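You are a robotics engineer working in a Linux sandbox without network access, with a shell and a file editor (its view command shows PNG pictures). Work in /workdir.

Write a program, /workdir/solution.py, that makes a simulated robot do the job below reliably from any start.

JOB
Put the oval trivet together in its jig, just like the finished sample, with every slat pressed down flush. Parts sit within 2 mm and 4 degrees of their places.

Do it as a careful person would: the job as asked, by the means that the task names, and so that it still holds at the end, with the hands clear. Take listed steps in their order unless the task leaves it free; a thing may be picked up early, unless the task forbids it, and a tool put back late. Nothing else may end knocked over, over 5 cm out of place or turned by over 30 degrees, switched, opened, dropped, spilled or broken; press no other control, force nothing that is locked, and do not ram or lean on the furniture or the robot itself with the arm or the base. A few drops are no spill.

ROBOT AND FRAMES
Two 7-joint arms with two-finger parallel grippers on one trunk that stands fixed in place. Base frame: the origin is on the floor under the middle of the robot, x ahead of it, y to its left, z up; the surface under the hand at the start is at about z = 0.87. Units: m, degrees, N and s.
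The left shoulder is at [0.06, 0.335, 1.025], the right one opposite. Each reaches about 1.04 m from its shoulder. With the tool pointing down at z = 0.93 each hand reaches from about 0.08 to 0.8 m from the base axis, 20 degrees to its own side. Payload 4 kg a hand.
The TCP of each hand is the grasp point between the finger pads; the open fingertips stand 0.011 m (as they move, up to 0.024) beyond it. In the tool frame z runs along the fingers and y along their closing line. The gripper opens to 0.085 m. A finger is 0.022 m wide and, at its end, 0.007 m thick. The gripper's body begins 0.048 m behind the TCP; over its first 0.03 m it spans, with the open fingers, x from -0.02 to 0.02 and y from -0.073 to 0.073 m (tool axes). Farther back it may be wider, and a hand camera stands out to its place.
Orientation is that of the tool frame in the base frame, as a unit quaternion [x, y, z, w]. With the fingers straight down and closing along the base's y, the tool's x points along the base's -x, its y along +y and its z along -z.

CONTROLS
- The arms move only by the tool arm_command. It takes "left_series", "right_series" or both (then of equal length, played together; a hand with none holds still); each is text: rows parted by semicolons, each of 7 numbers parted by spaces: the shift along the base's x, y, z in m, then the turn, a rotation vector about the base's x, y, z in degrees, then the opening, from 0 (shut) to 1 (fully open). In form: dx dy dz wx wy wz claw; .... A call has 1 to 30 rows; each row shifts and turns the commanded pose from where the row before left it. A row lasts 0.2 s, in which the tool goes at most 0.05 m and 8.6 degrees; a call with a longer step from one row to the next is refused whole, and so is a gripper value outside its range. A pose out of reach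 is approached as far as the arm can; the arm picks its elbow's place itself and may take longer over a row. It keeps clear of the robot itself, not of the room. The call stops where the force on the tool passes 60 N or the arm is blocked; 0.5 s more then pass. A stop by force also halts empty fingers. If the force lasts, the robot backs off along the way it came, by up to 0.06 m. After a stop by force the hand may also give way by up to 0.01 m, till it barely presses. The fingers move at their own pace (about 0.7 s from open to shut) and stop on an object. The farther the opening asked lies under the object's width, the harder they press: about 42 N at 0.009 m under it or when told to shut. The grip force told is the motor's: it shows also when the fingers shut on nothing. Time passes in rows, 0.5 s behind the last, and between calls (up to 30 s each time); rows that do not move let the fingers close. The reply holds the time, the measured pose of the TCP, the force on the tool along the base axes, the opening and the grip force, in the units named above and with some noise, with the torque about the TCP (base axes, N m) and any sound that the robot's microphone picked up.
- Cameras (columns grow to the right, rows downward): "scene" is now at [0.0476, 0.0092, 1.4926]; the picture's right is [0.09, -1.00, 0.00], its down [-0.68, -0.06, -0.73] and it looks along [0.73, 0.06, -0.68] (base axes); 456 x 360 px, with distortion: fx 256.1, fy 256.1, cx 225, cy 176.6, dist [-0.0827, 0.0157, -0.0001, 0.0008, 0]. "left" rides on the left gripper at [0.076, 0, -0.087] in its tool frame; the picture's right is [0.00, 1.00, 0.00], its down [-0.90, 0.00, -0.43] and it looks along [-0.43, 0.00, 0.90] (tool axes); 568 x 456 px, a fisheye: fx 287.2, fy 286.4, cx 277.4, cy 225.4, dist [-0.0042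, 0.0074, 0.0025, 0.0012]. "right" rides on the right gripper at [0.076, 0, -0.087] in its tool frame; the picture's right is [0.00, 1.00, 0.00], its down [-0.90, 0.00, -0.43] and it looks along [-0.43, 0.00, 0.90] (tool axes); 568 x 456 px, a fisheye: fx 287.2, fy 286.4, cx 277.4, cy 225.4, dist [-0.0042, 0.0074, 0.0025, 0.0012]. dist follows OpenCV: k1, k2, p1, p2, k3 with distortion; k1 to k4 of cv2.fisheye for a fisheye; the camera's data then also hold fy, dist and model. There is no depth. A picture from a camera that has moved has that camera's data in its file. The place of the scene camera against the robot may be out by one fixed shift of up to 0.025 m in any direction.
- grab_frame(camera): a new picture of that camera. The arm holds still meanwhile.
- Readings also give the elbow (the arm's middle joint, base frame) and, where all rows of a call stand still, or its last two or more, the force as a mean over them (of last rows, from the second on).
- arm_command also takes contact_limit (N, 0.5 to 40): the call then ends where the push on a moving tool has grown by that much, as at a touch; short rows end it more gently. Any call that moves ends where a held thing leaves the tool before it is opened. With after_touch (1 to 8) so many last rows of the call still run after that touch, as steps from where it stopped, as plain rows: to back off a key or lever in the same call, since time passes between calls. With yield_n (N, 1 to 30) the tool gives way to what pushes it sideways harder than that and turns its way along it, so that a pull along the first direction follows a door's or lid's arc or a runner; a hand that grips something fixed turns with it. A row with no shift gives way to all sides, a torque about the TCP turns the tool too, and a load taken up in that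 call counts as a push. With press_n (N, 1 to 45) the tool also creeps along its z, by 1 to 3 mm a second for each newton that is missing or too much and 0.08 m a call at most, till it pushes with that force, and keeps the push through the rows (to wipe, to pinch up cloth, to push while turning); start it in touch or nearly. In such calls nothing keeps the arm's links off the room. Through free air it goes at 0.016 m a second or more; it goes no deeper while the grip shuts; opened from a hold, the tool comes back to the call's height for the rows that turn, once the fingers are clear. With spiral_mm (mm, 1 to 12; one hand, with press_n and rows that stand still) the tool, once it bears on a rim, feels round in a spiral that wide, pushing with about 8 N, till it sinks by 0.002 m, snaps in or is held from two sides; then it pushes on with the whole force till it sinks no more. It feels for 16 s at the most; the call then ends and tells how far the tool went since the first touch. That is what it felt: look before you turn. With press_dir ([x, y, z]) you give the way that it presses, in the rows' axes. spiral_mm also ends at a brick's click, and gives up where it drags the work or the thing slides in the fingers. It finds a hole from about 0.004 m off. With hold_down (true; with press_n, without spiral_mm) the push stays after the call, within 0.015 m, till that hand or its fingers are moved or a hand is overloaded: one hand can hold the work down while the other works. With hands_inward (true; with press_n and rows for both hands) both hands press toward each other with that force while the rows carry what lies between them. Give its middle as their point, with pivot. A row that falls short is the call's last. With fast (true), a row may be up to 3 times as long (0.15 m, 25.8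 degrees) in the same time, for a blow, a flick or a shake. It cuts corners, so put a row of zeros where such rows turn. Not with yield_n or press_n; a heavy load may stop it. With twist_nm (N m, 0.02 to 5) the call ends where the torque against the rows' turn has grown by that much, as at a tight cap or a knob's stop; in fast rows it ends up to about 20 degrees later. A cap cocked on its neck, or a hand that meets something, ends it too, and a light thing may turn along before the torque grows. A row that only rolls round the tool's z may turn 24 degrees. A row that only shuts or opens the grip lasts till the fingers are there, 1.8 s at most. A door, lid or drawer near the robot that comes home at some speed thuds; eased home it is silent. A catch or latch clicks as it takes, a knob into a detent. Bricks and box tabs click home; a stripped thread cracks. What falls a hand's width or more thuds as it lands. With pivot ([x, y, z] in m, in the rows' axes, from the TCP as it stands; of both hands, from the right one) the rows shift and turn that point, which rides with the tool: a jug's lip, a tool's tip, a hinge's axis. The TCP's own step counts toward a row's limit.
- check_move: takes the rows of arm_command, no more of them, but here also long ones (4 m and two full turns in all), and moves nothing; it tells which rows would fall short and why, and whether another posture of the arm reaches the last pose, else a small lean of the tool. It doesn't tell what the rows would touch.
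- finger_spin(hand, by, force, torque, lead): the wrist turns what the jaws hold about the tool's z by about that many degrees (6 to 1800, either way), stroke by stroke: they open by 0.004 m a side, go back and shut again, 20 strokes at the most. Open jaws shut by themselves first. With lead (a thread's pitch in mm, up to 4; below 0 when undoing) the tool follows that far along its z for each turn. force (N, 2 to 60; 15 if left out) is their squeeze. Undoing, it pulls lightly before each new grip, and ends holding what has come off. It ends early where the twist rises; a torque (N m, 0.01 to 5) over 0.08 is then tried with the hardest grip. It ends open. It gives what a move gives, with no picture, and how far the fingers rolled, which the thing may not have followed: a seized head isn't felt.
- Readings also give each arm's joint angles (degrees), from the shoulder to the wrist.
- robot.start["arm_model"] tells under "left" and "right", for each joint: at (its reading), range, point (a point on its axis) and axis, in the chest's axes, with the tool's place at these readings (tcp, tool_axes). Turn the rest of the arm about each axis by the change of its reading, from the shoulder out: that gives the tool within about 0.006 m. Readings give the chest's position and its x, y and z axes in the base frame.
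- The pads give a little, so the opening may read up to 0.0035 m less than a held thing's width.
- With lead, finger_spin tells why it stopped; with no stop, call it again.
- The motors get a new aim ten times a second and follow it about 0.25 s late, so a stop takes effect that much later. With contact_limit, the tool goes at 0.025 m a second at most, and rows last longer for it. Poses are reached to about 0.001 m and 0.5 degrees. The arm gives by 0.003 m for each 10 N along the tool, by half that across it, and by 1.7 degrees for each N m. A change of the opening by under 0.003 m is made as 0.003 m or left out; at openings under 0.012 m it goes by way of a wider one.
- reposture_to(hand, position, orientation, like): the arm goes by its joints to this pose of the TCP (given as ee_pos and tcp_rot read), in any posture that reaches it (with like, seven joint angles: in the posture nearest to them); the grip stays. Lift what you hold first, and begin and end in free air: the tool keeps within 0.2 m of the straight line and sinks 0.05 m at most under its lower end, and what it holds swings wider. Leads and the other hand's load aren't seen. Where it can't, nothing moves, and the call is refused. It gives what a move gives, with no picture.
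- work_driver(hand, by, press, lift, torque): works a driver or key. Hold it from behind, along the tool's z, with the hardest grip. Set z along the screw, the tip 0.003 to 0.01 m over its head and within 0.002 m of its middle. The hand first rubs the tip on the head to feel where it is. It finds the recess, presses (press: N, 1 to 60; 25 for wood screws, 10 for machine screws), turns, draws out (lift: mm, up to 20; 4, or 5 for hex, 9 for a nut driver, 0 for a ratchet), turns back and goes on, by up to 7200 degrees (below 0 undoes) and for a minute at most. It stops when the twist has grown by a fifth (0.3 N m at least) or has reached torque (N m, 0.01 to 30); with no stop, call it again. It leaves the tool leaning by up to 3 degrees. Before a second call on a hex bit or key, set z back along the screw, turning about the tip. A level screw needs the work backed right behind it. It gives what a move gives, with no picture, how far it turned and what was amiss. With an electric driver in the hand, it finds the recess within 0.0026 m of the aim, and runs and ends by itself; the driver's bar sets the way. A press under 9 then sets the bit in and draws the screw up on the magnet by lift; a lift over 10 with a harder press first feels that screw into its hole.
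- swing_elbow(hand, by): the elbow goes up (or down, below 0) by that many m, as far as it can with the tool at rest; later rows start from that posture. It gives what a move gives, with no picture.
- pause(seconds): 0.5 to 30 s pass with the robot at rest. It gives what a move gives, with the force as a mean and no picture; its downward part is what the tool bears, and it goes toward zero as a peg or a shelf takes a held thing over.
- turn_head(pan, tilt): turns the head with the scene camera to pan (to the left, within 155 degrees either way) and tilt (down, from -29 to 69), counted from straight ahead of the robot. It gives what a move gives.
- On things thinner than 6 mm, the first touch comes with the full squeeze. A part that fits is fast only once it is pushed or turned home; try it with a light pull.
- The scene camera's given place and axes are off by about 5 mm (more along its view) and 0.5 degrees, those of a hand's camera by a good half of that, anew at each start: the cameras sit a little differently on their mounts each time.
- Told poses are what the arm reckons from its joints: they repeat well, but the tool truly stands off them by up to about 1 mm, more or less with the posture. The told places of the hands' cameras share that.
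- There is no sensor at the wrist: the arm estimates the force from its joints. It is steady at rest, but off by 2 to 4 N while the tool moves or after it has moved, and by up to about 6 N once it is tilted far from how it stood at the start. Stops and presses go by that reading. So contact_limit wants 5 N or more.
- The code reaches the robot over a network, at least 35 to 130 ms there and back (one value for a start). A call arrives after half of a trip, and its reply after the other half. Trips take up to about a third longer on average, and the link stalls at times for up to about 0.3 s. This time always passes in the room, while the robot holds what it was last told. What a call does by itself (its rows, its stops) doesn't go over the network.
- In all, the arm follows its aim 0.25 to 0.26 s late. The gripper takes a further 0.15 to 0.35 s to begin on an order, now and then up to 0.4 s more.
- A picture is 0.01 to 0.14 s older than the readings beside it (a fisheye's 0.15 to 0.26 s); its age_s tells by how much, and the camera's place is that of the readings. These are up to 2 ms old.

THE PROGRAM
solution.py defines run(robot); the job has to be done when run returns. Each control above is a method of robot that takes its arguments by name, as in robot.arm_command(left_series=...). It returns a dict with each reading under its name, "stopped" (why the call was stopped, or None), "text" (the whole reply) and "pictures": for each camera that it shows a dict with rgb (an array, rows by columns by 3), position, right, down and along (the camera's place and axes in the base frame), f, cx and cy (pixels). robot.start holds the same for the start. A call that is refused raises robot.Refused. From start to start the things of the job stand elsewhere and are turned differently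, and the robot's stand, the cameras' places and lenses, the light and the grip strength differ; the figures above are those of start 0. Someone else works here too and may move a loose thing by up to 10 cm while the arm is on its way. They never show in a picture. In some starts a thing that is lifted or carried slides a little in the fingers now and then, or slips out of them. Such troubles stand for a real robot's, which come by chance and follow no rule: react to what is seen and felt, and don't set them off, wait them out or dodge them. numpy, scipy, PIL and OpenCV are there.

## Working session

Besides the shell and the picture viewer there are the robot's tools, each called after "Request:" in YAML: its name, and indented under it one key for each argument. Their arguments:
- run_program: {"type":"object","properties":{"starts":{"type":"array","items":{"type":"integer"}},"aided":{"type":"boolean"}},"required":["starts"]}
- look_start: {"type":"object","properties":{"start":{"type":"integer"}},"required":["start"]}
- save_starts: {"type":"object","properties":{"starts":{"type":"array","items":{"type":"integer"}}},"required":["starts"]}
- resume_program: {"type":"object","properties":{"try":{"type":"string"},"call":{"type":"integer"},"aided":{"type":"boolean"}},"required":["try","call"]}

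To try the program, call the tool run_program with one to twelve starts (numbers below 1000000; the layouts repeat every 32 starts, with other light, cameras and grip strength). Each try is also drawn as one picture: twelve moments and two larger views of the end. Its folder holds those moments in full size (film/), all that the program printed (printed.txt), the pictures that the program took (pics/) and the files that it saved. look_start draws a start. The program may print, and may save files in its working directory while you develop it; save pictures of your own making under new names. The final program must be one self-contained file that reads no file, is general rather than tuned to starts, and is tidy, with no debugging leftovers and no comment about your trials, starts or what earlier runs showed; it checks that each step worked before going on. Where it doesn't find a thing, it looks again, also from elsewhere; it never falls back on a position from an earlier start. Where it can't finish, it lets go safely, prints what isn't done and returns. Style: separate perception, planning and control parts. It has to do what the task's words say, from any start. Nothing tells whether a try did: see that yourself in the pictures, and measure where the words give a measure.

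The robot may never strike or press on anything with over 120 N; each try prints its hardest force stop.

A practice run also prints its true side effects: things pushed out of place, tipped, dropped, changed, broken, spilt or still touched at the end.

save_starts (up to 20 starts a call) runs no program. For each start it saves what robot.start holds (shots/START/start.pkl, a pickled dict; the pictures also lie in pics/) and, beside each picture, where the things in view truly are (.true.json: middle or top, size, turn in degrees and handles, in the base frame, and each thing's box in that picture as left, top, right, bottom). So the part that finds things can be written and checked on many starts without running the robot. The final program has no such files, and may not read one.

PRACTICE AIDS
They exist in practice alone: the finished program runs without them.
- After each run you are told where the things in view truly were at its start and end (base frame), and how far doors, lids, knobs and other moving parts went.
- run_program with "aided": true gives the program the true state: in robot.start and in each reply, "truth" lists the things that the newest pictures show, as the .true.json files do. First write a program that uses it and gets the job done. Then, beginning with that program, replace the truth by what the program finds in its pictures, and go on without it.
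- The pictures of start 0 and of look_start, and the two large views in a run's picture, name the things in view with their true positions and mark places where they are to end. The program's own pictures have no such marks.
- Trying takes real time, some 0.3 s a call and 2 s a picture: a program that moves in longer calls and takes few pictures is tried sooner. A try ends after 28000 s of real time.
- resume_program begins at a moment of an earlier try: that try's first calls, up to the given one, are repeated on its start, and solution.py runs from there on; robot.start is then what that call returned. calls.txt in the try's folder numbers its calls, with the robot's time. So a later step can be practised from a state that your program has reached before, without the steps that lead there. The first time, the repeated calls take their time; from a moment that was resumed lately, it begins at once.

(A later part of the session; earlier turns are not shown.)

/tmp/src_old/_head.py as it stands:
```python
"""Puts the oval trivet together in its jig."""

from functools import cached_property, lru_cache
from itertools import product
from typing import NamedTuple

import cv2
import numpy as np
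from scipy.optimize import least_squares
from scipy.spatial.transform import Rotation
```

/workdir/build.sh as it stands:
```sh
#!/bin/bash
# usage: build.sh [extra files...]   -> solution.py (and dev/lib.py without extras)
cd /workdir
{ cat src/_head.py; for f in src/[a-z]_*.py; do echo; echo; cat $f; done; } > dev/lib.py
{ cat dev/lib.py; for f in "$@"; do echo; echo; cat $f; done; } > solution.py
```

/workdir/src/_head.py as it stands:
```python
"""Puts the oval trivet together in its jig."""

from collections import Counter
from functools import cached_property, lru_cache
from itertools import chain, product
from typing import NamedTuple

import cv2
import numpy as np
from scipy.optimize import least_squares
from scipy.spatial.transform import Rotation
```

Request:
run_program:
  starts: [0,3,4,6,9,12]
  aided: true

```text
start 0: the program ran to its end; ended at 810 s after 428 calls; force stops 1, the hardest at 60 N; side effects: none; picture: runs/012_start0/film.png
truly, at the start (base frame, m): short maple trivet slat middle [0.534, 0.39, 0.891], turned -95.0 degrees; purpleheart trivet slat middle [0.586, 0.386, 0.891], turned -95.0 degrees; long maple trivet slat middle [0.638, 0.381, 0.891], turned -95.0 degrees; short maple trivet slat middle [0.69, 0.377, 0.891], turned -95.0 degrees; long maple trivet slat middle [0.742, 0.373, 0.891], turned -95.0 degrees; long walnut trivet slat middle [0.665, -0.129, 0.891], turned 0.0 degrees; short walnut trivet slat middle [0.665, -0.171, 0.891], turned 0.0 degrees; cherry trivet slat middle [0.665, -0.213, 0.891], turned 0.0 degrees; padauk trivet slat middle [0.665, -0.255, 0.891], turned 0.0 degrees; short walnut trivet slat middle [0.665, -0.297, 0.891], turned 0.0 degrees; long walnut trivet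 slat middle [0.665, -0.339, 0.891], turned 0.0 degrees; cherry trivet slat middle [0.665, -0.381, 0.891], turned 0.0 degrees; trivet jig middle [0.66, 0.05, 0.884], turned -90.0 degrees; first trivet parts board middle [0.638, 0.381, 0.877], turned -95.0 degrees
truly, at the end (base frame, m): short maple trivet slat middle [0.728, 0.05, 0.902], turned -90.0 degrees; purpleheart trivet slat middle [0.66, 0.05, 0.902], turned 90.0 degrees; long maple trivet slat middle [0.627, 0.05, 0.902], turned -90.0 degrees; short maple trivet slat middle [0.593, 0.05, 0.902], turned -90.0 degrees; long maple trivet slat middle [0.694, 0.05, 0.902], turned 90.0 degrees; long walnut trivet slat middle [0.66, 0.016, 0.902], turned 0.0 degrees; short walnut trivet slat middle [0.66, -0.052, 0.903], turned 0.0 degrees; cherry trivet slat middle [0.66, -0.018, 0.903], turned 0.0 degrees; padauk trivet slat middle [0.66, 0.05, 0.902], turned 0.0 degrees; short walnut trivet slat middle [0.661, 0.152, 0.902], turned 0.0 degrees; long walnut trivet slat middle [0.66, 0.084, 0.902], turned 0.0 degrees; cherry trivet slat middle [0.66, 0.118, 0.902], turned 0.0 degrees; first trivet parts board middle [0.638, 0.381, 0.877], turned -95.0 degrees; second trivet parts board middle [0.665, -0.255, 0.877], turned -90.0 degrees; wooden mallet middle [0.698, -0.46, 0.89], turned -88.0 degrees
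truly, parts that move: standing dowel slides from 0 (shut) to 21 (open) mm: 0 at the start, 0 to 0 on the way, 0 at the end; standing screw slides from 0 (shut) to 20 (open) mm: 0 at the start, 0 to 0 on the way, 0 at the end
428 The trivet is together.

start 3: the program ran to its end; ended at 82 s after 44 calls; force stops 0; side effects: none; picture: runs/012_start3/film.png
truly, at the start (base frame, m): short maple trivet slat middle [0.427, 0.226, 0.891], turned -81.0 degrees; purpleheart trivet slat middle [0.478, 0.234, 0.891], turned -81.0 degrees; long maple trivet slat middle [0.53, 0.242, 0.891], turned -81.0 degrees; short maple trivet slat middle [0.581, 0.25, 0.891], turned -81.0 degrees; long maple trivet slat middle [0.632, 0.258, 0.891], turned -81.0 degrees; long walnut trivet slat middle [0.561, -0.277, 0.891], turned -1.0 degrees; short walnut trivet slat middle [0.648, -0.317, 0.891], turned 178.0 degrees; cherry trivet slat middle [0.56, -0.361, 0.891], turned -1.0 degrees; padauk trivet slat middle [0.56, -0.403, 0.891], turned -1.0 degrees; short walnut trivet slat middle [0.559, -0.445, 0.891], turned -1.0 degrees; long walnut trivet slat middle [0.559, -0.487, 0.891], turned -1.0 degrees; cherry trivet slat middle [0.558, -0.529, 0.891], turned -1.0 degrees; first trivet parts board middle [0.53, 0.242, 0.877], turned -81.0 degrees; trivet jig middle [0.56, -0.1, 0.884], turned -90.0 degrees; second trivet parts board middle [0.56, -0.403, 0.877], turned -91.0 degrees; finished sample middle [0.803, -0.063, 0.99], turned -90.0 degrees
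truly, at the end (base frame, m): short maple trivet slat middle [0.427, 0.226, 0.891], turned -81.0 degrees; purpleheart trivet slat middle [0.478, 0.234, 0.891], turned -81.0 degrees; long maple trivet slat middle [0.53, 0.242, 0.891], turned -81.0 degrees; short maple trivet slat middle [0.581, 0.25, 0.891], turned -81.0 degrees; long maple trivet slat middle [0.632, 0.258, 0.891], turned -81.0 degrees; long walnut trivet slat middle [0.561, -0.277, 0.891], turned -1.0 degrees; short walnut trivet slat middle [0.648, -0.317, 0.891], turned 178.0 degrees; cherry trivet slat middle [0.56, -0.361, 0.891], turned -1.0 degrees; padauk trivet slat middle [0.56, -0.403, 0.891], turned -1.0 degrees; short walnut trivet slat middle [0.559, -0.445, 0.891], turned -1.0 degrees; long walnut trivet slat middle [0.559, -0.487, 0.891], turned -1.0 degrees; cherry trivet slat middle [0.558, -0.529, 0.891], turned -1.0 degrees; first trivet parts board middle [0.53, 0.242, 0.877], turned -81.0 degrees; second trivet parts board middle [0.56, -0.403, 0.877], turned -91.0 degrees; wooden mallet middle [0.598, -0.61, 0.89], turned -88.0 degrees; glue bottle middle [0.77, 0.55, 0.959], turned -70.0 degrees
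44 Stopped: the left arm was stopped: stopped in row 7 (left hand): the arm was blocked (upper arm on something outside); the commanded pose is now the m
44 Not in the jig: short maple, long maple, purpleheart, long maple, short maple, padauk, long walnut, long walnut, cherry, cherry, short walnut, short w

start 4: the program ran to its end; ended at 904 s after 439 calls; force stops 2, the hardest at 107 N; side effects: none; picture: runs/012_start4/film.png
truly, at the start (base frame, m): short maple trivet slat middle [0.578, 0.255, 0.891], turned -90.0 degrees; purpleheart trivet slat middle [0.63, 0.255, 0.891], turned -90.0 degrees; long maple trivet slat middle [0.682, 0.255, 0.891], turned -90.0 degrees; short maple trivet slat middle [0.805, 0.156, 0.891], turned 86.0 degrees; long maple trivet slat middle [0.786, 0.254, 0.891], turned -90.0 degrees; long walnut trivet slat middle [0.665, -0.229, 0.891], turned 0.0 degrees; short walnut trivet slat middle [0.665, -0.271, 0.891], turned 0.0 degrees; cherry trivet slat middle [0.665, -0.313, 0.891], turned 0.0 degrees; padauk trivet slat middle [0.665, -0.355, 0.891], turned 0.0 degrees; short walnut trivet slat middle [0.665, -0.397, 0.891], turned 0.0 degrees; long walnut trivet slat middle [0.665, -0.439, 0.891], turned 0.0 degrees; cherry trivet slat middle [0.665, -0.481, 0.891], turned 0.0 degrees; air filter door middle [0.249, -0.89, 1.33], turned to 0.0 degrees (shut 0.0, open 110.0)
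truly, at the end (base frame, m): short maple trivet slat middle [0.728, -0.05, 0.902], turned -90.0 degrees; purpleheart trivet slat middle [0.66, -0.05, 0.902], turned -90.0 degrees; long maple trivet slat middle [0.694, -0.05, 0.902], turned 90.0 degrees; short maple trivet slat middle [0.592, -0.05, 0.902], turned 90.0 degrees; long maple trivet slat middle [0.626, -0.05, 0.902], turned -90.0 degrees; long walnut trivet slat middle [0.66, -0.084, 0.903], turned 0.0 degrees; short walnut trivet slat middle [0.66, -0.152, 0.903], turned 0.0 degrees; cherry trivet slat middle [0.66, -0.118, 0.903], turned 0.0 degrees; padauk trivet slat middle [0.66, -0.05, 0.903], turned 0.0 degrees; short walnut trivet slat middle [0.66, 0.052, 0.902], turned 0.0 degrees; long walnut trivet slat middle [0.66, -0.016, 0.903], turned 0.0 degrees; cherry trivet slat middle [0.66, 0.018, 0.902], turned 0.0 degrees; second trivet parts board middle [0.665, -0.355, 0.877], turned -90.0 degrees; first trivet parts board middle [0.682, 0.255, 0.877], turned -90.0 degrees; wooden mallet middle [0.698, -0.56, 0.89], turned -88.0 degrees
truly, parts that move: air filter door turns from 0 (shut) to 110 (open) degrees: 0 at the start, 0 to 0 on the way, 0 at the end; standing dowel slides from 0 (shut) to 21 (open) mm: 0 at the start, 0 to 0 on the way, 0 at the end; standing screw slides from 0 (shut) to 20 (open) mm: 0 at the start, 0 to 0 on the way, 0 at the end
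439 The trivet is together.

start 6: the program ran to its end; ended at 784 s after 431 calls; force stops 0; side effects: none; picture: runs/012_start6/film.png
truly, at the start (base frame, m): short maple trivet slat middle [0.473, 0.482, 0.891], turned 49.0 degrees; purpleheart trivet slat middle [0.563, 0.405, 0.891], turned -90.0 degrees; long maple trivet slat middle [0.615, 0.405, 0.891], turned -90.0 degrees; short maple trivet slat middle [0.752, 0.419, 0.891], turned -93.0 degrees; long maple trivet slat middle [0.695, 0.457, 0.891], turned 90.0 degrees; long walnut trivet slat middle [0.615, -0.079, 0.891], turned 0.0 degrees; short walnut trivet slat middle [0.555, -0.119, 0.891], turned -2.0 degrees; cherry trivet slat middle [0.615, -0.163, 0.891], turned 0.0 degrees; padauk trivet slat middle [0.615, -0.205, 0.891], turned 0.0 degrees; short walnut trivet slat middle [0.615, -0.247, 0.891], turned 0.0 degrees; long walnut trivet slat middle [0.615, -0.289, 0.891], turned 0.0 degrees; cherry trivet slat middle [0.615, -0.331, 0.891], turned 0.0 degrees; wooden mallet middle [0.648, -0.41, 0.89], turned -88.0 degrees; trivet jig middle [0.61, 0.1, 0.884], turned -90.0 degrees
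truly, at the end (base frame, m): short maple trivet slat middle [0.678, 0.1, 0.902], turned -90.0 degrees; purpleheart trivet slat middle [0.611, 0.1, 0.902], turned -90.0 degrees; long maple trivet slat middle [0.644, 0.1, 0.902], turned -90.0 degrees; short maple trivet slat middle [0.543, 0.1, 0.902], turned -90.0 degrees; long maple trivet slat middle [0.577, 0.1, 0.902], turned 90.0 degrees; long walnut trivet slat middle [0.61, 0.066, 0.902], turned 0.0 degrees; short walnut trivet slat middle [0.611, -0.002, 0.902], turned 0.0 degrees; cherry trivet slat middle [0.61, 0.032, 0.902], turned 0.0 degrees; padauk trivet slat middle [0.61, 0.1, 0.902], turned 0.0 degrees; short walnut trivet slat middle [0.61, 0.202, 0.902], turned 0.0 degrees; long walnut trivet slat middle [0.61, 0.134, 0.902], turned 0.0 degrees; cherry trivet slat middle [0.61, 0.168, 0.902], turned 0.0 degrees; first trivet parts board middle [0.615, 0.405, 0.877], turned -90.0 degrees; wooden mallet middle [0.648, -0.41, 0.89], turned -88.0 degrees; second trivet parts board middle [0.615, -0.205, 0.877], turned -90.0 degrees
truly, parts that move: standing dowel slides from 0 (shut) to 21 (open) mm: 0 at the start, 0 to 0 on the way, 0 at the end
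431 The trivet is together.

start 9: the program ran to its end; ended at 1943 s after 943 calls; force stops 0; side effects: none; picture: runs/012_start9/film.png
truly, at the start (base frame, m): short maple trivet slat middle [0.532, 0.313, 0.891], turned -84.0 degrees; purpleheart trivet slat middle [0.613, 0.305, 0.891], turned -90.0 degrees; long maple trivet slat middle [0.665, 0.305, 0.891], turned -90.0 degrees; short maple trivet slat middle [0.717, 0.305, 0.891], turned -90.0 degrees; long maple trivet slat middle [0.769, 0.305, 0.891], turned -90.0 degrees; long walnut trivet slat middle [0.665, -0.179, 0.891], turned 0.0 degrees; short walnut trivet slat middle [0.804, -0.192, 0.891], turned -79.0 degrees; cherry trivet slat middle [0.665, -0.263, 0.891], turned 0.0 degrees; padauk trivet slat middle [0.665, -0.305, 0.891], turned 0.0 degrees; short walnut trivet slat middle [0.665, -0.347, 0.891], turned 0.0 degrees; long walnut trivet slat middle [0.665, -0.389, 0.891], turned 0.0 degrees; cherry trivet slat middle [0.665, -0.431, 0.891], turned 0.0 degrees; first trivet parts board middle [0.665, 0.305, 0.877], turned -90.0 degrees; trivet jig middle [0.66, 0.0, 0.884], turned -90.0 degrees
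truly, at the end (base frame, m): short maple trivet slat middle [0.728, 0.0, 0.902], turned -90.0 degrees; purpleheart trivet slat middle [0.66, 0.0, 0.902], turned 90.0 degrees; long maple trivet slat middle [0.627, 0.0, 0.902], turned 90.0 degrees; short maple trivet slat middle [0.593, 0.0, 0.902], turned -90.0 degrees; long maple trivet slat middle [0.694, 0.0, 0.902], turned -90.0 degrees; long walnut trivet slat middle [0.661, 0.034, 0.902], turned 0.0 degrees; short walnut trivet slat middle [0.661, 0.102, 0.902], turned 0.0 degrees; cherry trivet slat middle [0.66, -0.068, 0.902], turned 0.0 degrees; padauk trivet slat middle [0.4, 0.001, 0.882], turned 90.0 degrees; short walnut trivet slat middle [0.66, -0.102, 0.904], turned 0.0 degrees; long walnut trivet slat middle [0.66, -0.034, 0.902], turned 0.0 degrees; cherry trivet slat middle [0.66, 0.068, 0.902], turned 0.0 degrees; first trivet parts board middle [0.666, 0.305, 0.877], turned -90.0 degrees; second trivet parts board middle [0.665, -0.306, 0.877], turned -90.0 degrees; wooden mallet middle [0.698, -0.51, 0.89], turned -88.0 degrees
truly, parts that move: standing dowel slides from 0 (shut) to 21 (open) mm: 0 at the start, 0 to 0 on the way, 0 at the end; standing screw slides from 0 (shut) to 20 (open) mm: 0 at the start, 0 to 0 on the way, 0 at the end
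129 Trouble: the long maple slat does not go down flush.
283 Trouble: the right arm was stopped: stopped in row 5 (right hand): the held thing left the tool; the commanded pose is now the measured one.
405 Trouble: the right arm was stopped: stopped in row 5 (right hand): the held thing left the tool; the commanded pose is now the measured one.
776 Trouble: the right arm was stopped: stopped in row 6 (right hand): the held thing left the tool; the commanded pose is now the measured one.
880 Trouble: the right arm was stopped: stopped in row 8 (right hand): the held thing left the tool; the commanded pose is now the measured one.
917 Trouble: the right arm was stopped: stopped in row 5 (right hand): the held thing left the tool; the commanded pose is now the measured one.
943 Not in the jig: padauk

start 12: the program ran to its end; ended at 1437 s after 727 calls; force stops 0; side effects: none; picture: runs/012_start12/film.png
truly, at the start (base frame, m): short maple trivet slat middle [0.597, 0.378, 0.891], turned 79.0 degrees; purpleheart trivet slat middle [0.632, 0.29, 0.891], turned -99.0 degrees; long maple trivet slat middle [0.684, 0.282, 0.891], turned -99.0 degrees; short maple trivet slat middle [0.735, 0.274, 0.891], turned -99.0 degrees; long maple trivet slat middle [0.825, 0.296, 0.891], turned -76.0 degrees; long walnut trivet slat middle [0.715, -0.229, 0.891], turned 0.0 degrees; short walnut trivet slat middle [0.715, -0.271, 0.891], turned 0.0 degrees; cherry trivet slat middle [0.715, -0.313, 0.891], turned 0.0 degrees; padauk trivet slat middle [0.715, -0.355, 0.891], turned 0.0 degrees; short walnut trivet slat middle [0.715, -0.397, 0.891], turned 0.0 degrees; long walnut trivet slat middle [0.715, -0.439, 0.891], turned 0.0 degrees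; cherry trivet slat middle [0.715, -0.481, 0.891], turned 0.0 degrees
truly, at the end (base frame, m): short maple trivet slat middle [0.642, -0.05, 0.902], turned -90.0 degrees; purpleheart trivet slat middle [0.71, -0.05, 0.902], turned -90.0 degrees; long maple trivet slat middle [0.744, -0.05, 0.902], turned -90.0 degrees; short maple trivet slat middle [0.778, -0.05, 0.902], turned -90.0 degrees; long maple trivet slat middle [0.551, -0.049, 0.876], turned -90.0 degrees; long walnut trivet slat middle [0.715, -0.229, 0.891], turned 0.0 degrees; short walnut trivet slat middle [0.715, -0.271, 0.891], turned 0.0 degrees; cherry trivet slat middle [0.715, -0.313, 0.891], turned 0.0 degrees; padauk trivet slat middle [0.715, -0.355, 0.891], turned 0.0 degrees; short walnut trivet slat middle [0.715, -0.397, 0.891], turned 0.0 degrees; long walnut trivet slat middle [0.715, -0.439, 0.891], turned 0.0 degrees; cherry trivet slat middle [0.715, -0.481, 0.891], turned 0.0 degrees; second trivet parts board middle [0.715, -0.355, 0.877], turned -90.0 degrees; first trivet parts board middle [0.684, 0.282, 0.877], turned -99.0 degrees
truly, parts that move: standing dowel slides from 0 (shut) to 21 (open) mm: 0 at the start, 0 to 0 on the way, 0 at the end
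94 Trouble: the right arm was stopped: stopped in row 11 (right hand): the held thing left the tool; the commanded pose is now the measured one.
154 Trouble: the left arm was stopped: stopped in row 6 (left hand): the held thing left the tool; the commanded pose is now the measured one.
246 Trouble: the left arm fell short of its pose.
290 Trouble: the right arm was stopped: stopped in row 5 (right hand): the held thing left the tool; the commanded pose is now the measured one.
321 Trouble: the right arm was stopped: stopped in row 5 (right hand): the held thing left the tool; the commanded pose is now the measured one.
362 Trouble: the right arm was stopped: stopped in row 5 (right hand): the held thing left the tool; the commanded pose is now the measured one.
441 Trouble: the right arm was stopped: stopped in row 5 (right hand): the held thing left the tool; the commanded pose is now the measured one.
524 Trouble: the right arm was stopped: stopped in row 8 (right hand): the held thing left the tool; the commanded pose is now the measured one.
727 Not in the jig: long maple, padauk, long walnut, long walnut, cherry, cherry, short walnut, short walnut
```

```bash
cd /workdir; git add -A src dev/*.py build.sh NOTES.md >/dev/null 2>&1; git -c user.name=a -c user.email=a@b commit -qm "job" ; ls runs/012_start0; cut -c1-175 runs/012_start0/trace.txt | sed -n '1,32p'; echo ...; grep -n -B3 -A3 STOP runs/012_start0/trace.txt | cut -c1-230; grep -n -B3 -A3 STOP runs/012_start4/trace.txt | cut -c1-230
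```

```text
calls.txt
film
film.png
log.pkl
pics
printed.txt
solution.py
trace.txt
32 58s jig [659.8  49.7 890.0   0.0   0.0   0.0] [ 1.8 -1.5  2.0  0.3 -0.2  0.0] [-0.2  1.4 -2.5 -0.1 -0.3 -0.2]
43 73s survey [659.8 379.7] False gone [] new ['long maple [742.0 373.0 891.0] h85 q0', 'long maple [638.0 381.0 891.0] h85 q0', 'short maple [690.0 377.0 891.0] h85 q0', 'pur
55 92s survey [ 659.8 -280.3] False gone [] new ['long walnut [ 665.0 -129.0  891.0] h-0 q0', 'padauk [ 665.0 -255.0  891.0] h-0 q0', 'cherry [ 665.0 -382.0  891.0] h-180 q0',
55 92s == short maple right tooth -17 lean 35 roll 0 op 26 cost 0.9 from [534.1 389.6 891.0] to 0
57 102s   confirm True (0.90 0.85 164) [ 0.0 -0.5  0.2  0.0 -0.0 -0.1] true-est [ 0.4  0.6 -0.2]
64 114s   held (0.85 0.83 136)  [-0.3 -0.2  0.7  0.1 -0.2  0.4] true-est [ 1.0  0.2 -0.0]
64 114s   jig  (1.00 1.00 204) [ 0.3 -0.0  0.1 -0.0 -0.0  0.1]
66 116s   held (0.85 0.78 136)  [-0.0  0.1  0.2 -0.0 -0.0 -0.1] true-est [ 0.9 -0.3 -0.1]
66 116s   jig  (0.96 0.95 213) [ 0.5 -0.3 -0.1 -0.0 -0.0  0.1]
71 138s    press 20 2 [-0.4 -0.5  2.6  0.5 -2.0 -0.0] F [-2.3  2.4  8.4]  [0.0, -0.0017, -0.0053]
72 140s    press 30  [-0.1 -0.3  0.8  0.1 -2.7  0.4] F [-6.2  0.9 29.0]
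78 153s    press 15  0.2 F [-4.4 -0.6 14.8]
79 155s    press 40.0  -0.0 F [-13.0  -6.3  39.7]
84 163s    press 15  0.3 F [-3.9 -0.2 13.5]
85 166s    STOP stopped in row 7 (right hand): the arm was blocked; the commanded pose is now the measured one
85 166s    press 40.0  0.4 F [-1.1  1.0  2.4]
86 167s >> The short maple slat is in (1 of 12).
86 167s == long maple left tooth 17 lean 25 roll 0 op 26 cost 0.9 from [742.1 372.6 891.1] to 1
89 179s   confirm True (0.92 0.81 178) [-0.5  0.3  0.4 -0.0  0.1  0.0] true-est [ 0.9 -0.2 -0.5]
98 196s   held (0.83 0.75 128)  [-0.4  0.3  0.4  0.2  0.0 -0.2] true-est [-1.0 -0.1 -0.4]
98 196s   jig  (0.91 0.89 266) [ 0.2 -0.2  0.3  0.0 -0.0 -0.1]
100 198s   held (0.80 0.70 128)  [ 0.0 -0.0  0.1  0.1  0.1  0.0] true-est [-0.8  0.2 -0.1]
100 198s   jig  (0.93 0.92 286) [ 0.5 -0.1  0.0  0.0  0.1 -0.1]
105 208s    press 20 2 [ 0.3  0.3  0.4  0.3 -0.3 -0.0] F [1.6 0.2 2.3]  [-0.0003, -0.0001, -0.0065]
109 216s    press 15  0.8 F [-2.5  3.2 13.8]
110 218s    press 40.0  0.6 F [-10.4   8.7  39.2]
115 226s    press 15  0.7 F [-3.9  1.5 14.7]
116 228s    press 40.0  0.6 F [-10.9   5.4  39.4]
118 231s >> The long maple slat is in (2 of 12).
118 231s == purpleheart left tooth 17 lean 25 roll 0 op 26 cost 0.9 from [586.1 385.4 891.1] to 2
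120 238s   confirm True (0.76 0.65 184) [ 0.1  0.4  0.3 -0.2  0.1 -0.3] true-est [ 0.5 -0.3 -0.4]
126 251s   held (0.80 0.67 127)  [-0.4 -0.1  0.2  0.2 -0.2  0.2] true-est [-1.2  0.3 -0.6]
...
12-78 153s    press 15  0.2 F [-4.4 -0.6 14.8]
13-79 155s    press 40.0  -0.0 F [-13.0  -6.3  39.7]
14-84 163s    press 15  0.3 F [-3.9 -0.2 13.5]
15:85 166s    STOP stopped in row 7 (right hand): the arm was blocked; the commanded pose is now the measured one
16-85 166s    press 40.0  0.4 F [-1.1  1.0  2.4]
17-86 167s >> The short maple slat is in (1 of 12).
18-86 167s == long maple left tooth 17 lean 25 roll 0 op 26 cost 0.9 from [742.1 372.6 891.1] to 1
--
85-251 484s    press 20 2 [ 0.5 -0.5  7.7  0.1 -0.7 -0.0] F [ 2.4 -0.1  1.2]  [-0.0008, -0.0006, -0.0124]
86-252 486s    press 30  [ 0.7 -0.5  6.2 -0.3 -1.9  0.1] F [-9.3  6.0 29.2]
87-257 495s    press 15  8.1 F [-5.2  2.9 14.2]
88:258 496s    STOP stopped in row 3 (left hand): the force on the tool passed its limit at 60 N (the readings are from after the stop); the commanded pose is now the measured one
89-258 496s    press 40.0  0.6 F [ 1.2 -0.6  1.2]
90-261 501s    press 15  0.7 F [-1.7  5.0 15.0]
91-262 503s    press 40.0  0.4 F [-10.1  10.1  40.4]
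--
125-344 644s    press 20 2 [ 1.3 -0.2 10.8 -0.2  0.7 -0.1] F [ 1.4  2.0 -0.5]  [0.0005, 0.0002, -0.0091]
126-345 646s    press 30  [ 1.4 -0.0  1.1  0.1 -0.4 -0.3] F [-9.0 -4.4 19.8]
127-351 656s    press 15  1.0 F [-3.5 -0.5 13.7]
128:352 658s    STOP stopped in row 7 (right hand): the arm was blocked; the commanded pose is now the measured one
129-352 658s    press 40.0  0.7 F [-0.9  2.7  2.5]
130-355 663s    press 15  0.6 F [-5.0 -2.0 14.4]
131-356 665s    press 40.0  0.2 F [-13.7  -9.1  39.9]
--
154-413 778s    press 30  [ 0.8 -0.0  9.2  0.5 -1.3  0.2] F [-11.3  -6.0  29.1]
155-415 783s    press 20 2 [ 0.6  0.1  2.1  1.1 -0.9  0.2] F [0.1 1.2 1.2]  [-0.0004, -0.0004, -0.0074]
156-419 791s    press 15  2.0 F [-1.9 -0.2 12.9]
157:420 793s    STOP stopped in row 7 (right hand): the arm was blocked; the commanded pose is now the measured one
158-420 793s    press 40.0  0.8 F [-1.6  1.7  2.6]
159-423 798s    press 15  0.9 F [-3.2 -1.6 12.8]
160-424 800s    press 40.0  0.4 F [-12.7  -9.3  39.2]
21-96 195s   jig  (0.92 0.88 293) [-0.0  0.1  0.1 -0.0  0.0  0.0]
22-101 218s    press 20 2 [ 0.1 -0.4  0.6 -0.2  0.3  0.2] F [-0.9 -1.0  7.6]  [0.0001, -0.0004, -0.0047]
23-107 229s    press 15  0.5 F [-4.9  5.2 13.8]
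24:108 231s    STOP stopped in row 7 (left hand): the arm was blocked; the commanded pose is now the measured one
25-108 231s    press 40.0  0.5 F [-1.8  1.8  2.1]
26-111 238s    press 15  0.8 F [-4.7  3.4 14.0]
27-112 240s    press 40.0  0.7 F [-13.7   7.7  39.9]
--
91-266 548s    press 45  3.1 F [-14.9  -5.9  45.1]
92-271 556s    press 15  8.1 F [-4.0 -1.0 14.8]
93-272 573s    press 25 2 7.9 F [-2.2  5.6  9.0]  [0.0005, -0.0007, 0.0001]
94:273 575s    STOP stopped in row 7 (right hand): the force on the tool passed its limit at 107 N (the readings are from after the stop); the commanded pose is now the measured one
95-273 575s    press 45  0.0 F [-1.8  0.9  1.4]
96-276 581s    press 15  -0.0 F [-4.7 -0.9 13.7]
97-277 583s    press 45  -0.3 F [-18.0  -6.9  44.5]
--
162-424 875s    press 15  3.5 F [-2.7 -0.9 13.9]
163-425 877s    press 40.0  2.2 F [-13.0  -7.4  39.1]
164-430 886s    press 15  11.0 F [-4.3 -1.9 15.1]
165:431 887s    STOP stopped in row 5 (right hand): the force on the tool passed its limit at 76 N (the readings are from after the stop); the commanded pose is now the measured one
166-431 887s    press 40.0  0.4 F [-1.0  1.5  0.2]
167-434 892s    press 15  0.1 F [-6.8 -2.4 14.2]
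168-435 894s    press 45  -0.1 F [-18.5  -9.3  43.5]bash: git: command not found
```

```bash
cd /workdir; cut -c1-330 runs/012_start3/trace.txt; tail -5 runs/012_start3/calls.txt
```

```text
32 60s jig [ 559.7 -100.6  890.0    0.0    0.0    0.1] [-1.3 -0.1  0.4 -0.0 -0.0 -0.1] [ 1.9  2.8 -7.6  0.0 -0.1  0.0]
43 76s survey [559.0 229.4] False gone [] new ['long maple [632.0 258.0 891.0] h99 q0', 'short maple [580.0 250.0 892.0] h99 q0', 'long maple [529.0 242.0 891.0] h99 q0', 'purpleheart [477.0 233.0 891.0] h99 q0', 'short maple [426.0 225.0 891.0] h99 q0'] missing ['padauk', 'long walnut', 'cherry', 'short walnut']
44 82s    STOP stopped in row 7 (left hand): the arm was blocked (upper arm on something outside); the commanded pose is now the measured one
44 82s >> Stopped: the left arm was stopped: stopped in row 7 (left hand): the arm was blocked (upper arm on something outside); the commanded pose is now the measured one.
44 82s >> Not in the jig: short maple, long maple, purpleheart, long maple, short maple, padauk, long walnut, long walnut, cherry, cherry, short walnut, short walnut
40 73.4 s arm_command
41 73.5 s grab_frame
42 75.6 s arm_command
43 75.7 s grab_frame
44 81.5 s arm_command
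```

View /workdir/runs/012_start3/film.png

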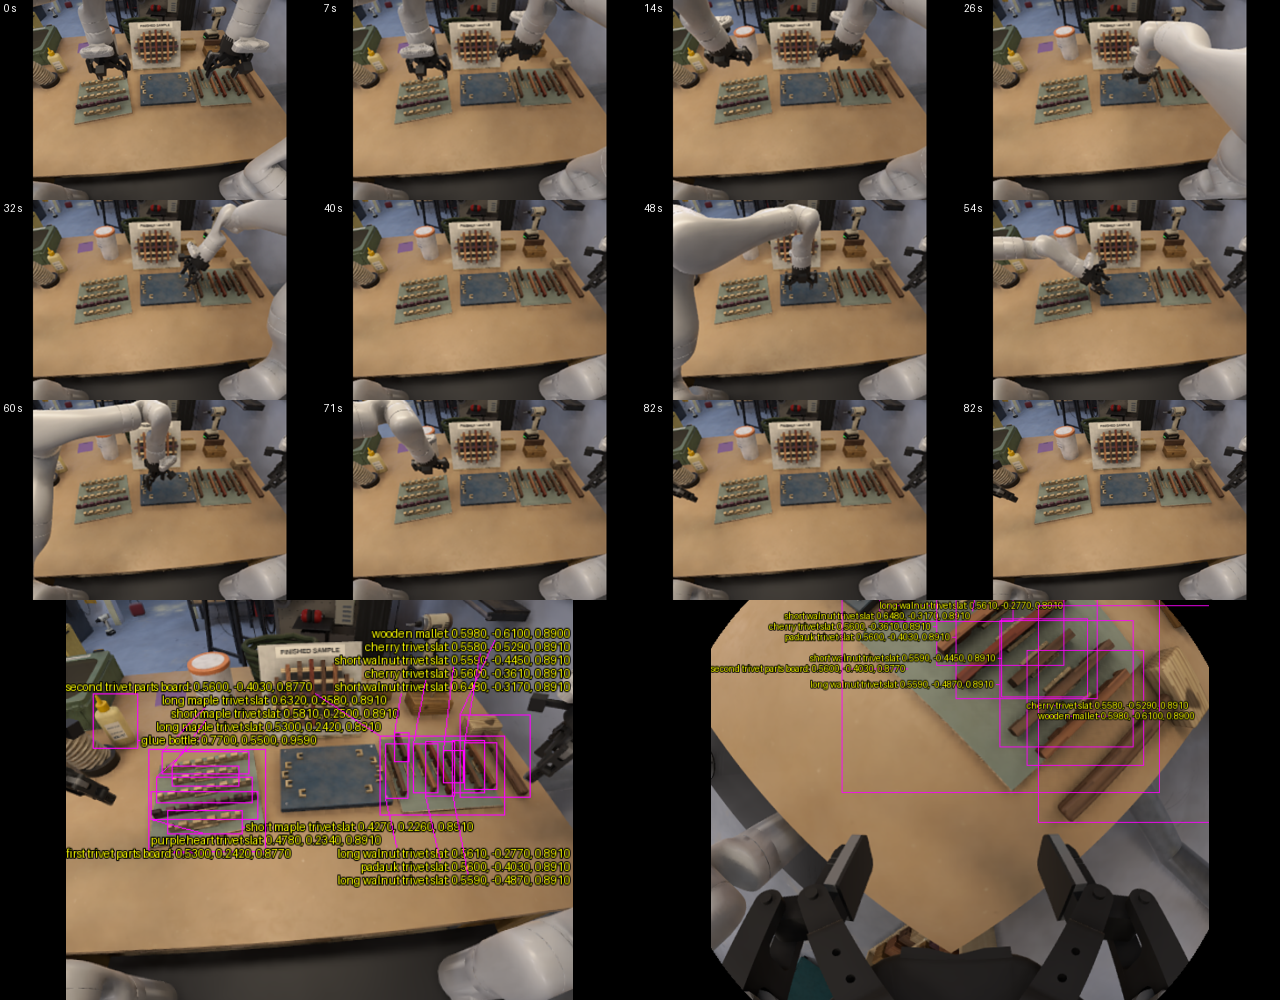

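```bash
cd /workdir; ls -l --time-style=full-iso runs/012_*/trace.txt runs/012_start0/solution.py | awk '{print $7,$9}'; for n in 4; do grep -E "==|press|STOP" runs/012_start$n/trace.txt | sed -e 's/ F \[.*\]  */ /; s/ F \[.*\]$//' | cut -d' ' -f3- | tr -s ' ' | awk '/^==/{printf "\n"} {printf "%s;", substr($0,1,60)}' | sed 's/press/p/g'; done
```

```text
18:43:42.161368919 runs/012_start0/solution.py
19:11:29.114305639 runs/012_start0/trace.txt
19:20:04.318665742 runs/012_start12/trace.txt
18:46:00.945043032 runs/012_start3/trace.txt
19:16:57.943594872 runs/012_start4/trace.txt
19:10:34.630209771 runs/012_start6/trace.txt
19:36:49.817692830 runs/012_start9/trace.txt

== short maple right tooth -17 lean 25 roll 0 op 26 cost 0.4; p 20 2 [-0.5 -0.3 2.1 -0.0 -1.2 0.2] [-0.0002, -0.0008,; p 15 0.6; p 40.0 -0.1; p 15 0.3; p 40.0 0.1;
== long maple left tooth 17 lean 25 roll 0 op 26 cost 0.9 fr; p 20 2 [ 0.1 -0.4 0.6 -0.2 0.3 0.2] [0.0001, -0.0004, -; p 15 0.5; STOP stopped in row 7 (left hand): the arm was blocked; the; p 40.0 0.5; p 15 0.8; p 40.0 0.7;
== purpleheart right tooth -17 lean 35 roll 0 op 26 cost 0.8; p 20 2 [-0.8 0.1 0.6 0.0 -1.2 0.3] [-0.0005, -0.0005, -; p 15 0.0; p 40.0 -0.2; p 15 0.2; p 40.0 0.0;
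== long maple left tooth -17 lean 25 roll 6 op 26 cost 1.6 f; p 20 2 [ 0.1 0.0 0.6 -0.2 -0.4 0.3] [0.0002, 0.0, -0.00; p 15 0.3; p 40.0 0.2; p 15 0.8; p 40.0 0.7;
== short maple left tooth -17 lean 25 roll 12 op 26 cost 3.0; p 20 2 [-0.1 -0.1 2.5 -0.1 -1.2 -0.7] [0.0, 0.0004, -0.; p 15 0.5; p 40.0 0.3; p 15 0.7; p 40.0 0.6;
== padauk right tooth 17 lean 35 roll 0 op 26 cost 0.4 from ; p 20 2 [ 1.0 -0.2 5.8 -0.2 0.8 -0.0] [0.0015, -0.0004, ; p 30 [ 1.1 0.2 1.2 0.2 -1.1 -0.2]; p 15 -0.2; p 40.0 -0.4; p 15 -0.0; p 40.0 -0.2;
== long walnut right tooth 17 lean 35 roll 0 op 26 cost 0.3 ; p 20 2 [ 0.8 0.1 9.9 0.1 -0.8 0.1] [-0.0001, 0.0, -0.00; p 30 [ 2.1 0.2 3.9 0.5 -1.7 0.1]; p 15 3.6; p 40.0 3.4; p 15 8.4; p 40.0 7.7; p 15 3.4; p 45 3.1; p 15 8.1; p 25 2 7.9 [0.0005, -0.0007, 0.0001]; STOP stopped in row 7 (right hand): the force on the tool p; p 45 0.0; p 15 -0.0; p 45 -0.3;
== long walnut right tooth 17 lean 35 roll 0 op 26 cost 0.5 ; p 20 2 [ 1.4 0.1 12.1 -0.0 0.8 0.0] [0.0006, 0.0001, -0; p 30 [ 1.1 0.1 10.8 0.2 -0.3 -0.0]; p 20 2 [ 0.2 0.2 3.4 0.6 2.2 -0.1] [0.0002, -0.0002, -0; p 15 -0.2; p 40.0 -0.4; p 15 -0.0; p 40.0 -0.2;
== cherry right tooth 17 lean 35 roll 0 op 26 cost 0.4 from ; p 20 2 [ 0.9 0.4 11.7 -0.0 -0.3 -0.2] [0.0, -0.0001, -0; p 30 [ 1.2 0.4 10.8 0.5 -1.5 -0.2]; p 20 2 [1.2 0.1 9.1 0.1 2.5 0.1] [0.0019, -0.0003, -0.0; p 30 [1.3 0.1 2.0 0.3 1.3 0.0]; p 15 0.0; p 40.0 -0.4; p 15 -0.1; p 40.0 -0.4;
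== cherry right tooth 17 lean 35 roll 0 op 26 cost 0.5 from ; p 20 2 [ 1.3 -0.0 11.6 0.1 -0.2 0.1] [0.0003, 0.0, -0.0; p 30 [ 1.5 0.2 11.0 0.6 -1.1 0.1]; p 20 2 [0.4 0.2 1.2 0.5 0.6 0.1] [-0.0004, -0.0002, -0.; p 15 0.5; p 40.0 0.1; p 15 -0.1; p 40.0 -0.3;
== short walnut right tooth 17 lean 35 roll 0 op 26 cost 0.3; p 20 2 [ 0.6 0.2 -0.4 0.2 -2.1 -0.1] [-0.0009, -0.0002,; p 15 -0.1; p 40.0 -0.3; p 15 -0.3; p 40.0 -0.5;
== short walnut right tooth 17 lean 35 roll 0 op 26 cost 0.5; p 20 2 [ 0.9 0.9 10.4 1.3 -2.5 0.0] [-0.0004, -0.0001, ; p 30 [ 1.6 0.5 9.3 1.9 -3.5 -0.1]; p 15 3.5; p 40.0 2.2; p 15 11.0; STOP stopped in row 5 (right hand): the force on the tool p; p 40.0 0.4; p 15 0.1; p 45 -0.1;
```

```bash
cd /workdir; grep -vE "jig  |confirm True" runs/012_start12/trace.txt | sed -e 's/ F \[.*\]  */ /; s/ F \[.*\]$//; s/the commanded pose.*//' | tr -s ' ' | cut -c1-210 | sed -n '4,200p' | grep -v "slat is in" | head -110
```

```text
55 95s == long maple right tooth -17 lean 45 roll 0 op 26 cost 1.3 from [684.7 281.9 891.1] to 1
63 116s held (0.86 0.82 134) [-0.3 -0.1 0.1 -0.0 -0.1 0.3] true-est [-0.1 0.7 -0.4]
65 118s held (0.86 0.79 134) [-0.0 -0.1 0.0 -0.1 -0.1 -0.1] true-est [ 0.1 0.3 -0.3]
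70 141s press 20 2 [-0.3 -0.1 2.8 0.4 -1.6 0.8] [0.0005, -0.0007, -0.0053]
71 143s press 30 [-0.1 -0.2 -0.2 -0.2 -2.6 0.4]
77 154s press 15 0.1
78 156s press 40.0 -0.1
82 164s press 15 -0.1
83 166s press 40.0 -0.3
86 171s == purpleheart right tooth -17 lean 35 roll 0 op 26 cost 0.9 from [632.9 289.8 891.1] to 2
94 186s STOP stopped in row 11 (right hand): the held thing left the tool; 
94 186s >> Trouble: the right arm was stopped: stopped in row 11 (right hand): the held thing left the tool; 
107 203s survey [710.3 -49.8] True gone [] new ['purpleheart [678.0 13.0 898.0] h88 q0'] missing []
107 203s == purpleheart right tooth 17 lean 25 roll 0 op 26 cost 0.3 from [678.0 12.8 897.9] to [550.4 -49.6 882.0]
116 224s STOP stopped in row 11 (right hand): the force on the tool changed by as much as was asked; 
119 228s == purpleheart right tooth 17 lean 25 roll 0 op 26 cost 0.1 from [550.3 -49.8 882.0] to 2
127 240s held (0.83 0.73 120) [ 0.0 -0.2 0.2 -0.0 0.1 -0.1] true-est [ 0.6 0.9 -0.2]
129 243s held (0.90 0.82 120) [-0.3 -0.1 0.3 0.1 -0.1 0.0] true-est [0.8 0.3 0.0]
134 251s press 20 2 [-0.3 -0.5 0.0 -0.2 -0.5 0.2] [0.0002, 0.0003, -0.0067]
138 258s press 15 0.2
139 260s press 40.0 0.0
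143 268s press 15 -0.1
144 270s press 40.0 -0.3
147 275s == long maple left tooth 17 lean 25 roll 12 op 26 cost 1.5 from [826.4 295.4 891.0] to 3
154 291s STOP stopped in row 6 (left hand): the held thing left the tool; 
154 291s >> Trouble: the left arm was stopped: stopped in row 6 (left hand): the held thing left the tool; 
167 308s survey [825.4 295.9] True gone [] new ['long maple [820.0 291.0 886.0] h97 q3'] missing []
167 308s == short maple left tooth 17 lean 25 roll 0 op 26 cost 0.8 from [597.3 378.7 891.0] to 4
176 351s held (0.78 0.67 97) [ 0.0 0.0 0.1 0.0 0.2 -0.4] true-est [ 0.6 -0.2 -0.7]
179 354s held (0.81 0.74 97) [-0.1 -0.0 -0.2 0.1 0.0 -0.1] true-est [0.8 0.1 0.1]
181 360s press 20 2 [ 0.1 0.1 -0.0 0.2 -0.3 -0.0] [-0.0003, -0.0003, -0.0067]
185 366s press 15 0.0
186 368s press 40.0 -0.2
191 377s press 15 0.2
192 379s press 40.0 0.1
195 384s == short maple left tooth 17 lean 25 roll 0 op 26 cost 4.3 from [735.8 274.1 891.0] to [500.4 -49.6 882.0]
204 407s STOP stopped in row 8 (left hand): the force on the tool changed by as much as was asked; 
206 410s == short maple left tooth -51 lean 63 roll 0 op 26 cost 3.5 from [500.7 -49.3 882.0] to 0
219 434s held (0.88 0.84 128) [-0.1 -0.5 0.1 0.0 0.1 0.0] true-est [ 0.7 -1.0 -0.8]
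221 436s held (0.89 0.87 128) [-0.3 -0.1 0.2 0.0 0.2 -0.2] true-est [ 0.9 -0.9 -1.3]
226 445s press 20 2 [-0.8 0.1 4.7 0.5 -2.7 -0.3] [0.0, 0.001, -0.0063]
227 447s press 30 [-0.2 0.1 2.1 1.0 -3.4 -0.6]
233 459s press 15 0.2
234 462s STOP stopped in row 7 (left hand): the arm was blocked; 
234 462s press 40.0 0.3
237 467s press 15 0.2
238 470s STOP stopped in row 7 (left hand): the arm was blocked; 
238 470s press 40.0 0.3
239 472s == long maple left tooth 17 lean 25 roll 12 op 38 cost 5.3 from [820.1 290.9 885.9] to [550.4 -49.6 876.0]
246 482s >> Trouble: the left arm fell short of its pose.
258 498s survey [820.1 290.9] True gone [] new ['long maple [820.0 291.0 886.0] h97 q3'] missing []
258 498s == long maple left tooth -17 lean 25 roll 12 op 38 cost 5.4 from [820.5 291.0 886.0] to [550.4 -49.6 876.0]
267 540s STOP stopped in row 8 (left hand): the force on the tool changed by as much as was asked; 
269 543s == long maple right tooth 17 lean 25 roll 0 op 38 cost 4.1 from [549.4 -50.1 876.0] to [500.4 -49.6 876.0]
280 567s STOP stopped in row 7 (right hand): the force on the tool changed by as much as was asked; 
282 570s == long maple right tooth 17 lean 25 roll 0 op 38 cost 4.0 from [500.4 -49.3 876.0] to [550.4 -49.6 876.0]
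290 581s STOP stopped in row 5 (right hand): the held thing left the tool; 
290 581s >> Trouble: the right arm was stopped: stopped in row 5 (right hand): the held thing left the tool; 
303 598s survey [501.0 -49.2] True gone [] new ['long maple [502.0 -47.0 876.0] h89 q3'] missing []
303 598s == long maple right tooth 17 lean 25 roll 0 op 38 cost 4.1 from [502.4 -47.2 876.2] to [450.4 -49.5 876.0]
313 645s STOP stopped in row 8 (right hand): the force on the tool changed by as much as was asked; 
315 648s == long maple right tooth 17 lean 25 roll 0 op 38 cost 4.0 from [450.6 -49.7 876.0] to [550.4 -49.6 876.0]
321 656s STOP stopped in row 5 (right hand): the held thing left the tool; 
321 656s >> Trouble: the right arm was stopped: stopped in row 5 (right hand): the held thing left the tool; 
334 673s survey [450.7 -50.0] True gone [] new ['long maple [451.0 -48.0 877.0] h90 q3'] missing []
334 673s == long maple right tooth 17 lean 25 roll 0 op 38 cost 4.0 from [450.6 -48.4 876.5] to [550.4 -49.6 876.0]
343 715s STOP stopped in row 6 (right hand): the force on the tool changed by as much as was asked; 
345 718s == long maple right tooth 17 lean 25 roll 0 op 38 cost 4.1 from [550.1 -49.6 876.0] to [500.4 -49.6 876.0]
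354 735s STOP stopped in row 8 (right hand): the force on the tool changed by as much as was asked; 
356 738s == long maple right tooth 17 lean 25 roll 0 op 38 cost 4.0 from [500.8 -49.8 876.0] to [550.4 -49.6 876.0]
362 746s STOP stopped in row 5 (right hand): the held thing left the tool; 
362 746s >> Trouble: the right arm was stopped: stopped in row 5 (right hand): the held thing left the tool; 
375 764s survey [501.6 -49.7] True gone [] new ['long maple [507.0 -48.0 877.0] h88 q3'] missing []
375 764s == long maple right tooth 17 lean 25 roll 0 op 38 cost 4.1 from [506.9 -48.4 876.6] to [450.4 -49.5 876.0]
384 808s STOP stopped in row 7 (right hand): the force on the tool changed by as much as was asked; 
386 811s == long maple right tooth 17 lean 25 roll 0 op 38 cost 4.0 from [450.2 -48.4 876.0] to [550.4 -49.6 876.0]
397 830s STOP stopped in row 8 (right hand): the force on the tool changed by as much as was asked; 
399 834s == long maple right tooth 17 lean 25 roll 0 op 38 cost 4.1 from [550.8 -49.9 876.0] to [500.4 -49.6 876.0]
409 851s STOP stopped in row 8 (right hand): the force on the tool changed by as much as was asked; 
411 854s == long maple right tooth 17 lean 25 roll 0 op 38 cost 4.0 from [500.5 -48.9 876.0] to [550.4 -49.6 876.0]
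422 873s STOP stopped in row 8 (right hand): the force on the tool changed by as much as was asked; 
424 876s == long maple right tooth 17 lean 25 roll 0 op 38 cost 4.1 from [550.9 -50.1 876.0] to [500.4 -49.6 876.0]
433 893s STOP stopped in row 8 (right hand): the force on the tool changed by as much as was asked; 
435 896s == long maple right tooth 17 lean 25 roll 0 op 38 cost 4.0 from [500.8 -49.2 876.0] to [550.4 -49.6 876.0]
441 904s STOP stopped in row 5 (right hand): the held thing left the tool; 
441 904s >> Trouble: the right arm was stopped: stopped in row 5 (right hand): the held thing left the tool; 
454 921s survey [501.0 -48.9] True gone [] new ['long maple [501.0 -47.0 876.0] h90 q3'] missing []
454 921s == long maple right tooth 17 lean 25 roll 0 op 38 cost 4.1 from [501.4 -47.3 876.2] to [450.4 -49.5 876.0]
463 960s STOP stopped in row 8 (right hand): the force on the tool changed by as much as was asked; 
465 963s == long maple right tooth 17 lean 25 roll 0 op 38 cost 4.0 from [451.6 -49.5 876.0] to [550.4 -49.6 876.0]
477 984s STOP stopped in row 8 (right hand): the force on the tool changed by as much as was asked; 
479 987s == long maple right tooth 17 lean 25 roll 0 op 38 cost 4.1 from [550.5 -49.9 876.0] to [500.4 -49.6 876.0]
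490 1006s STOP stopped in row 7 (right hand): the force on the tool changed by as much as was asked; 
492 1009s == long maple right tooth 17 lean 25 roll 0 op 38 cost 4.0 from [501.3 -49.4 876.0] to [550.4 -49.6 876.0]
502 1027s STOP stopped in row 7 (right hand): the force on the tool changed by as much as was asked; 
504 1030s == long maple right tooth 17 lean 25 roll 0 op 38 cost 4.1 from [550.8 -49.6 876.0] to [500.4 -49.6 876.0]
513 1047s STOP stopped in row 8 (right hand): the force on the tool changed by as much as was asked; 
515 1050s == long maple right tooth 17 lean 25 roll 0 op 38 cost 4.0 from [500.1 -49.1 876.0] to [550.4 -49.6 876.0]
524 1064s STOP stopped in row 8 (right hand): the held thing left the tool; 
524 1064s >> Trouble: the right arm was stopped: stopped in row 8 (right hand): the held thing left the tool; 
537 1081s survey [550.7 -49.9] True gone [] new ['long maple [561.0 -48.0 876.0] h89 q3'] missing []
537 1081s == long maple right tooth 17 lean 25 roll 0 op 38 cost 4.1 from [560.7 -48.1 876.5] to [500.4 -49.6 876.0]
547 1124s STOP stopped in row 7 (right hand): the force on the tool changed by as much as was asked; 
549 1127s == long maple right tooth 17 lean 25 roll 0 op 38 cost 4.0 from [500.5 -49.5 876.0] to [550.4 -49.6 876.0]
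559 1144s STOP stopped in row 7 (right hand): the force on the tool changed by as much as was asked; 
561 1148s == long maple right tooth 17 lean 25 roll 0 op 38 cost 4.1 from [550.8 -49.8 876.0] to [500.4 -49.6 876.0]
570 1164s STOP stopped in row 7 (right hand): the force on the tool changed by as much as was asked; 
572 1167s == long maple right tooth 17 lean 25 roll 0 op 38 cost 4.0 from [499.3 -48.9 876.0] to [550.4 -49.6 876.0]
582 1184s STOP stopped in row 7 (right hand): the force on the tool changed by as much as was asked; 
584 1188s == long maple right tooth 17 lean 25 roll 0 op 38 cost 4.1 from [549.9 -49.5 876.0] to [500.4 -49.6 876.0]
```

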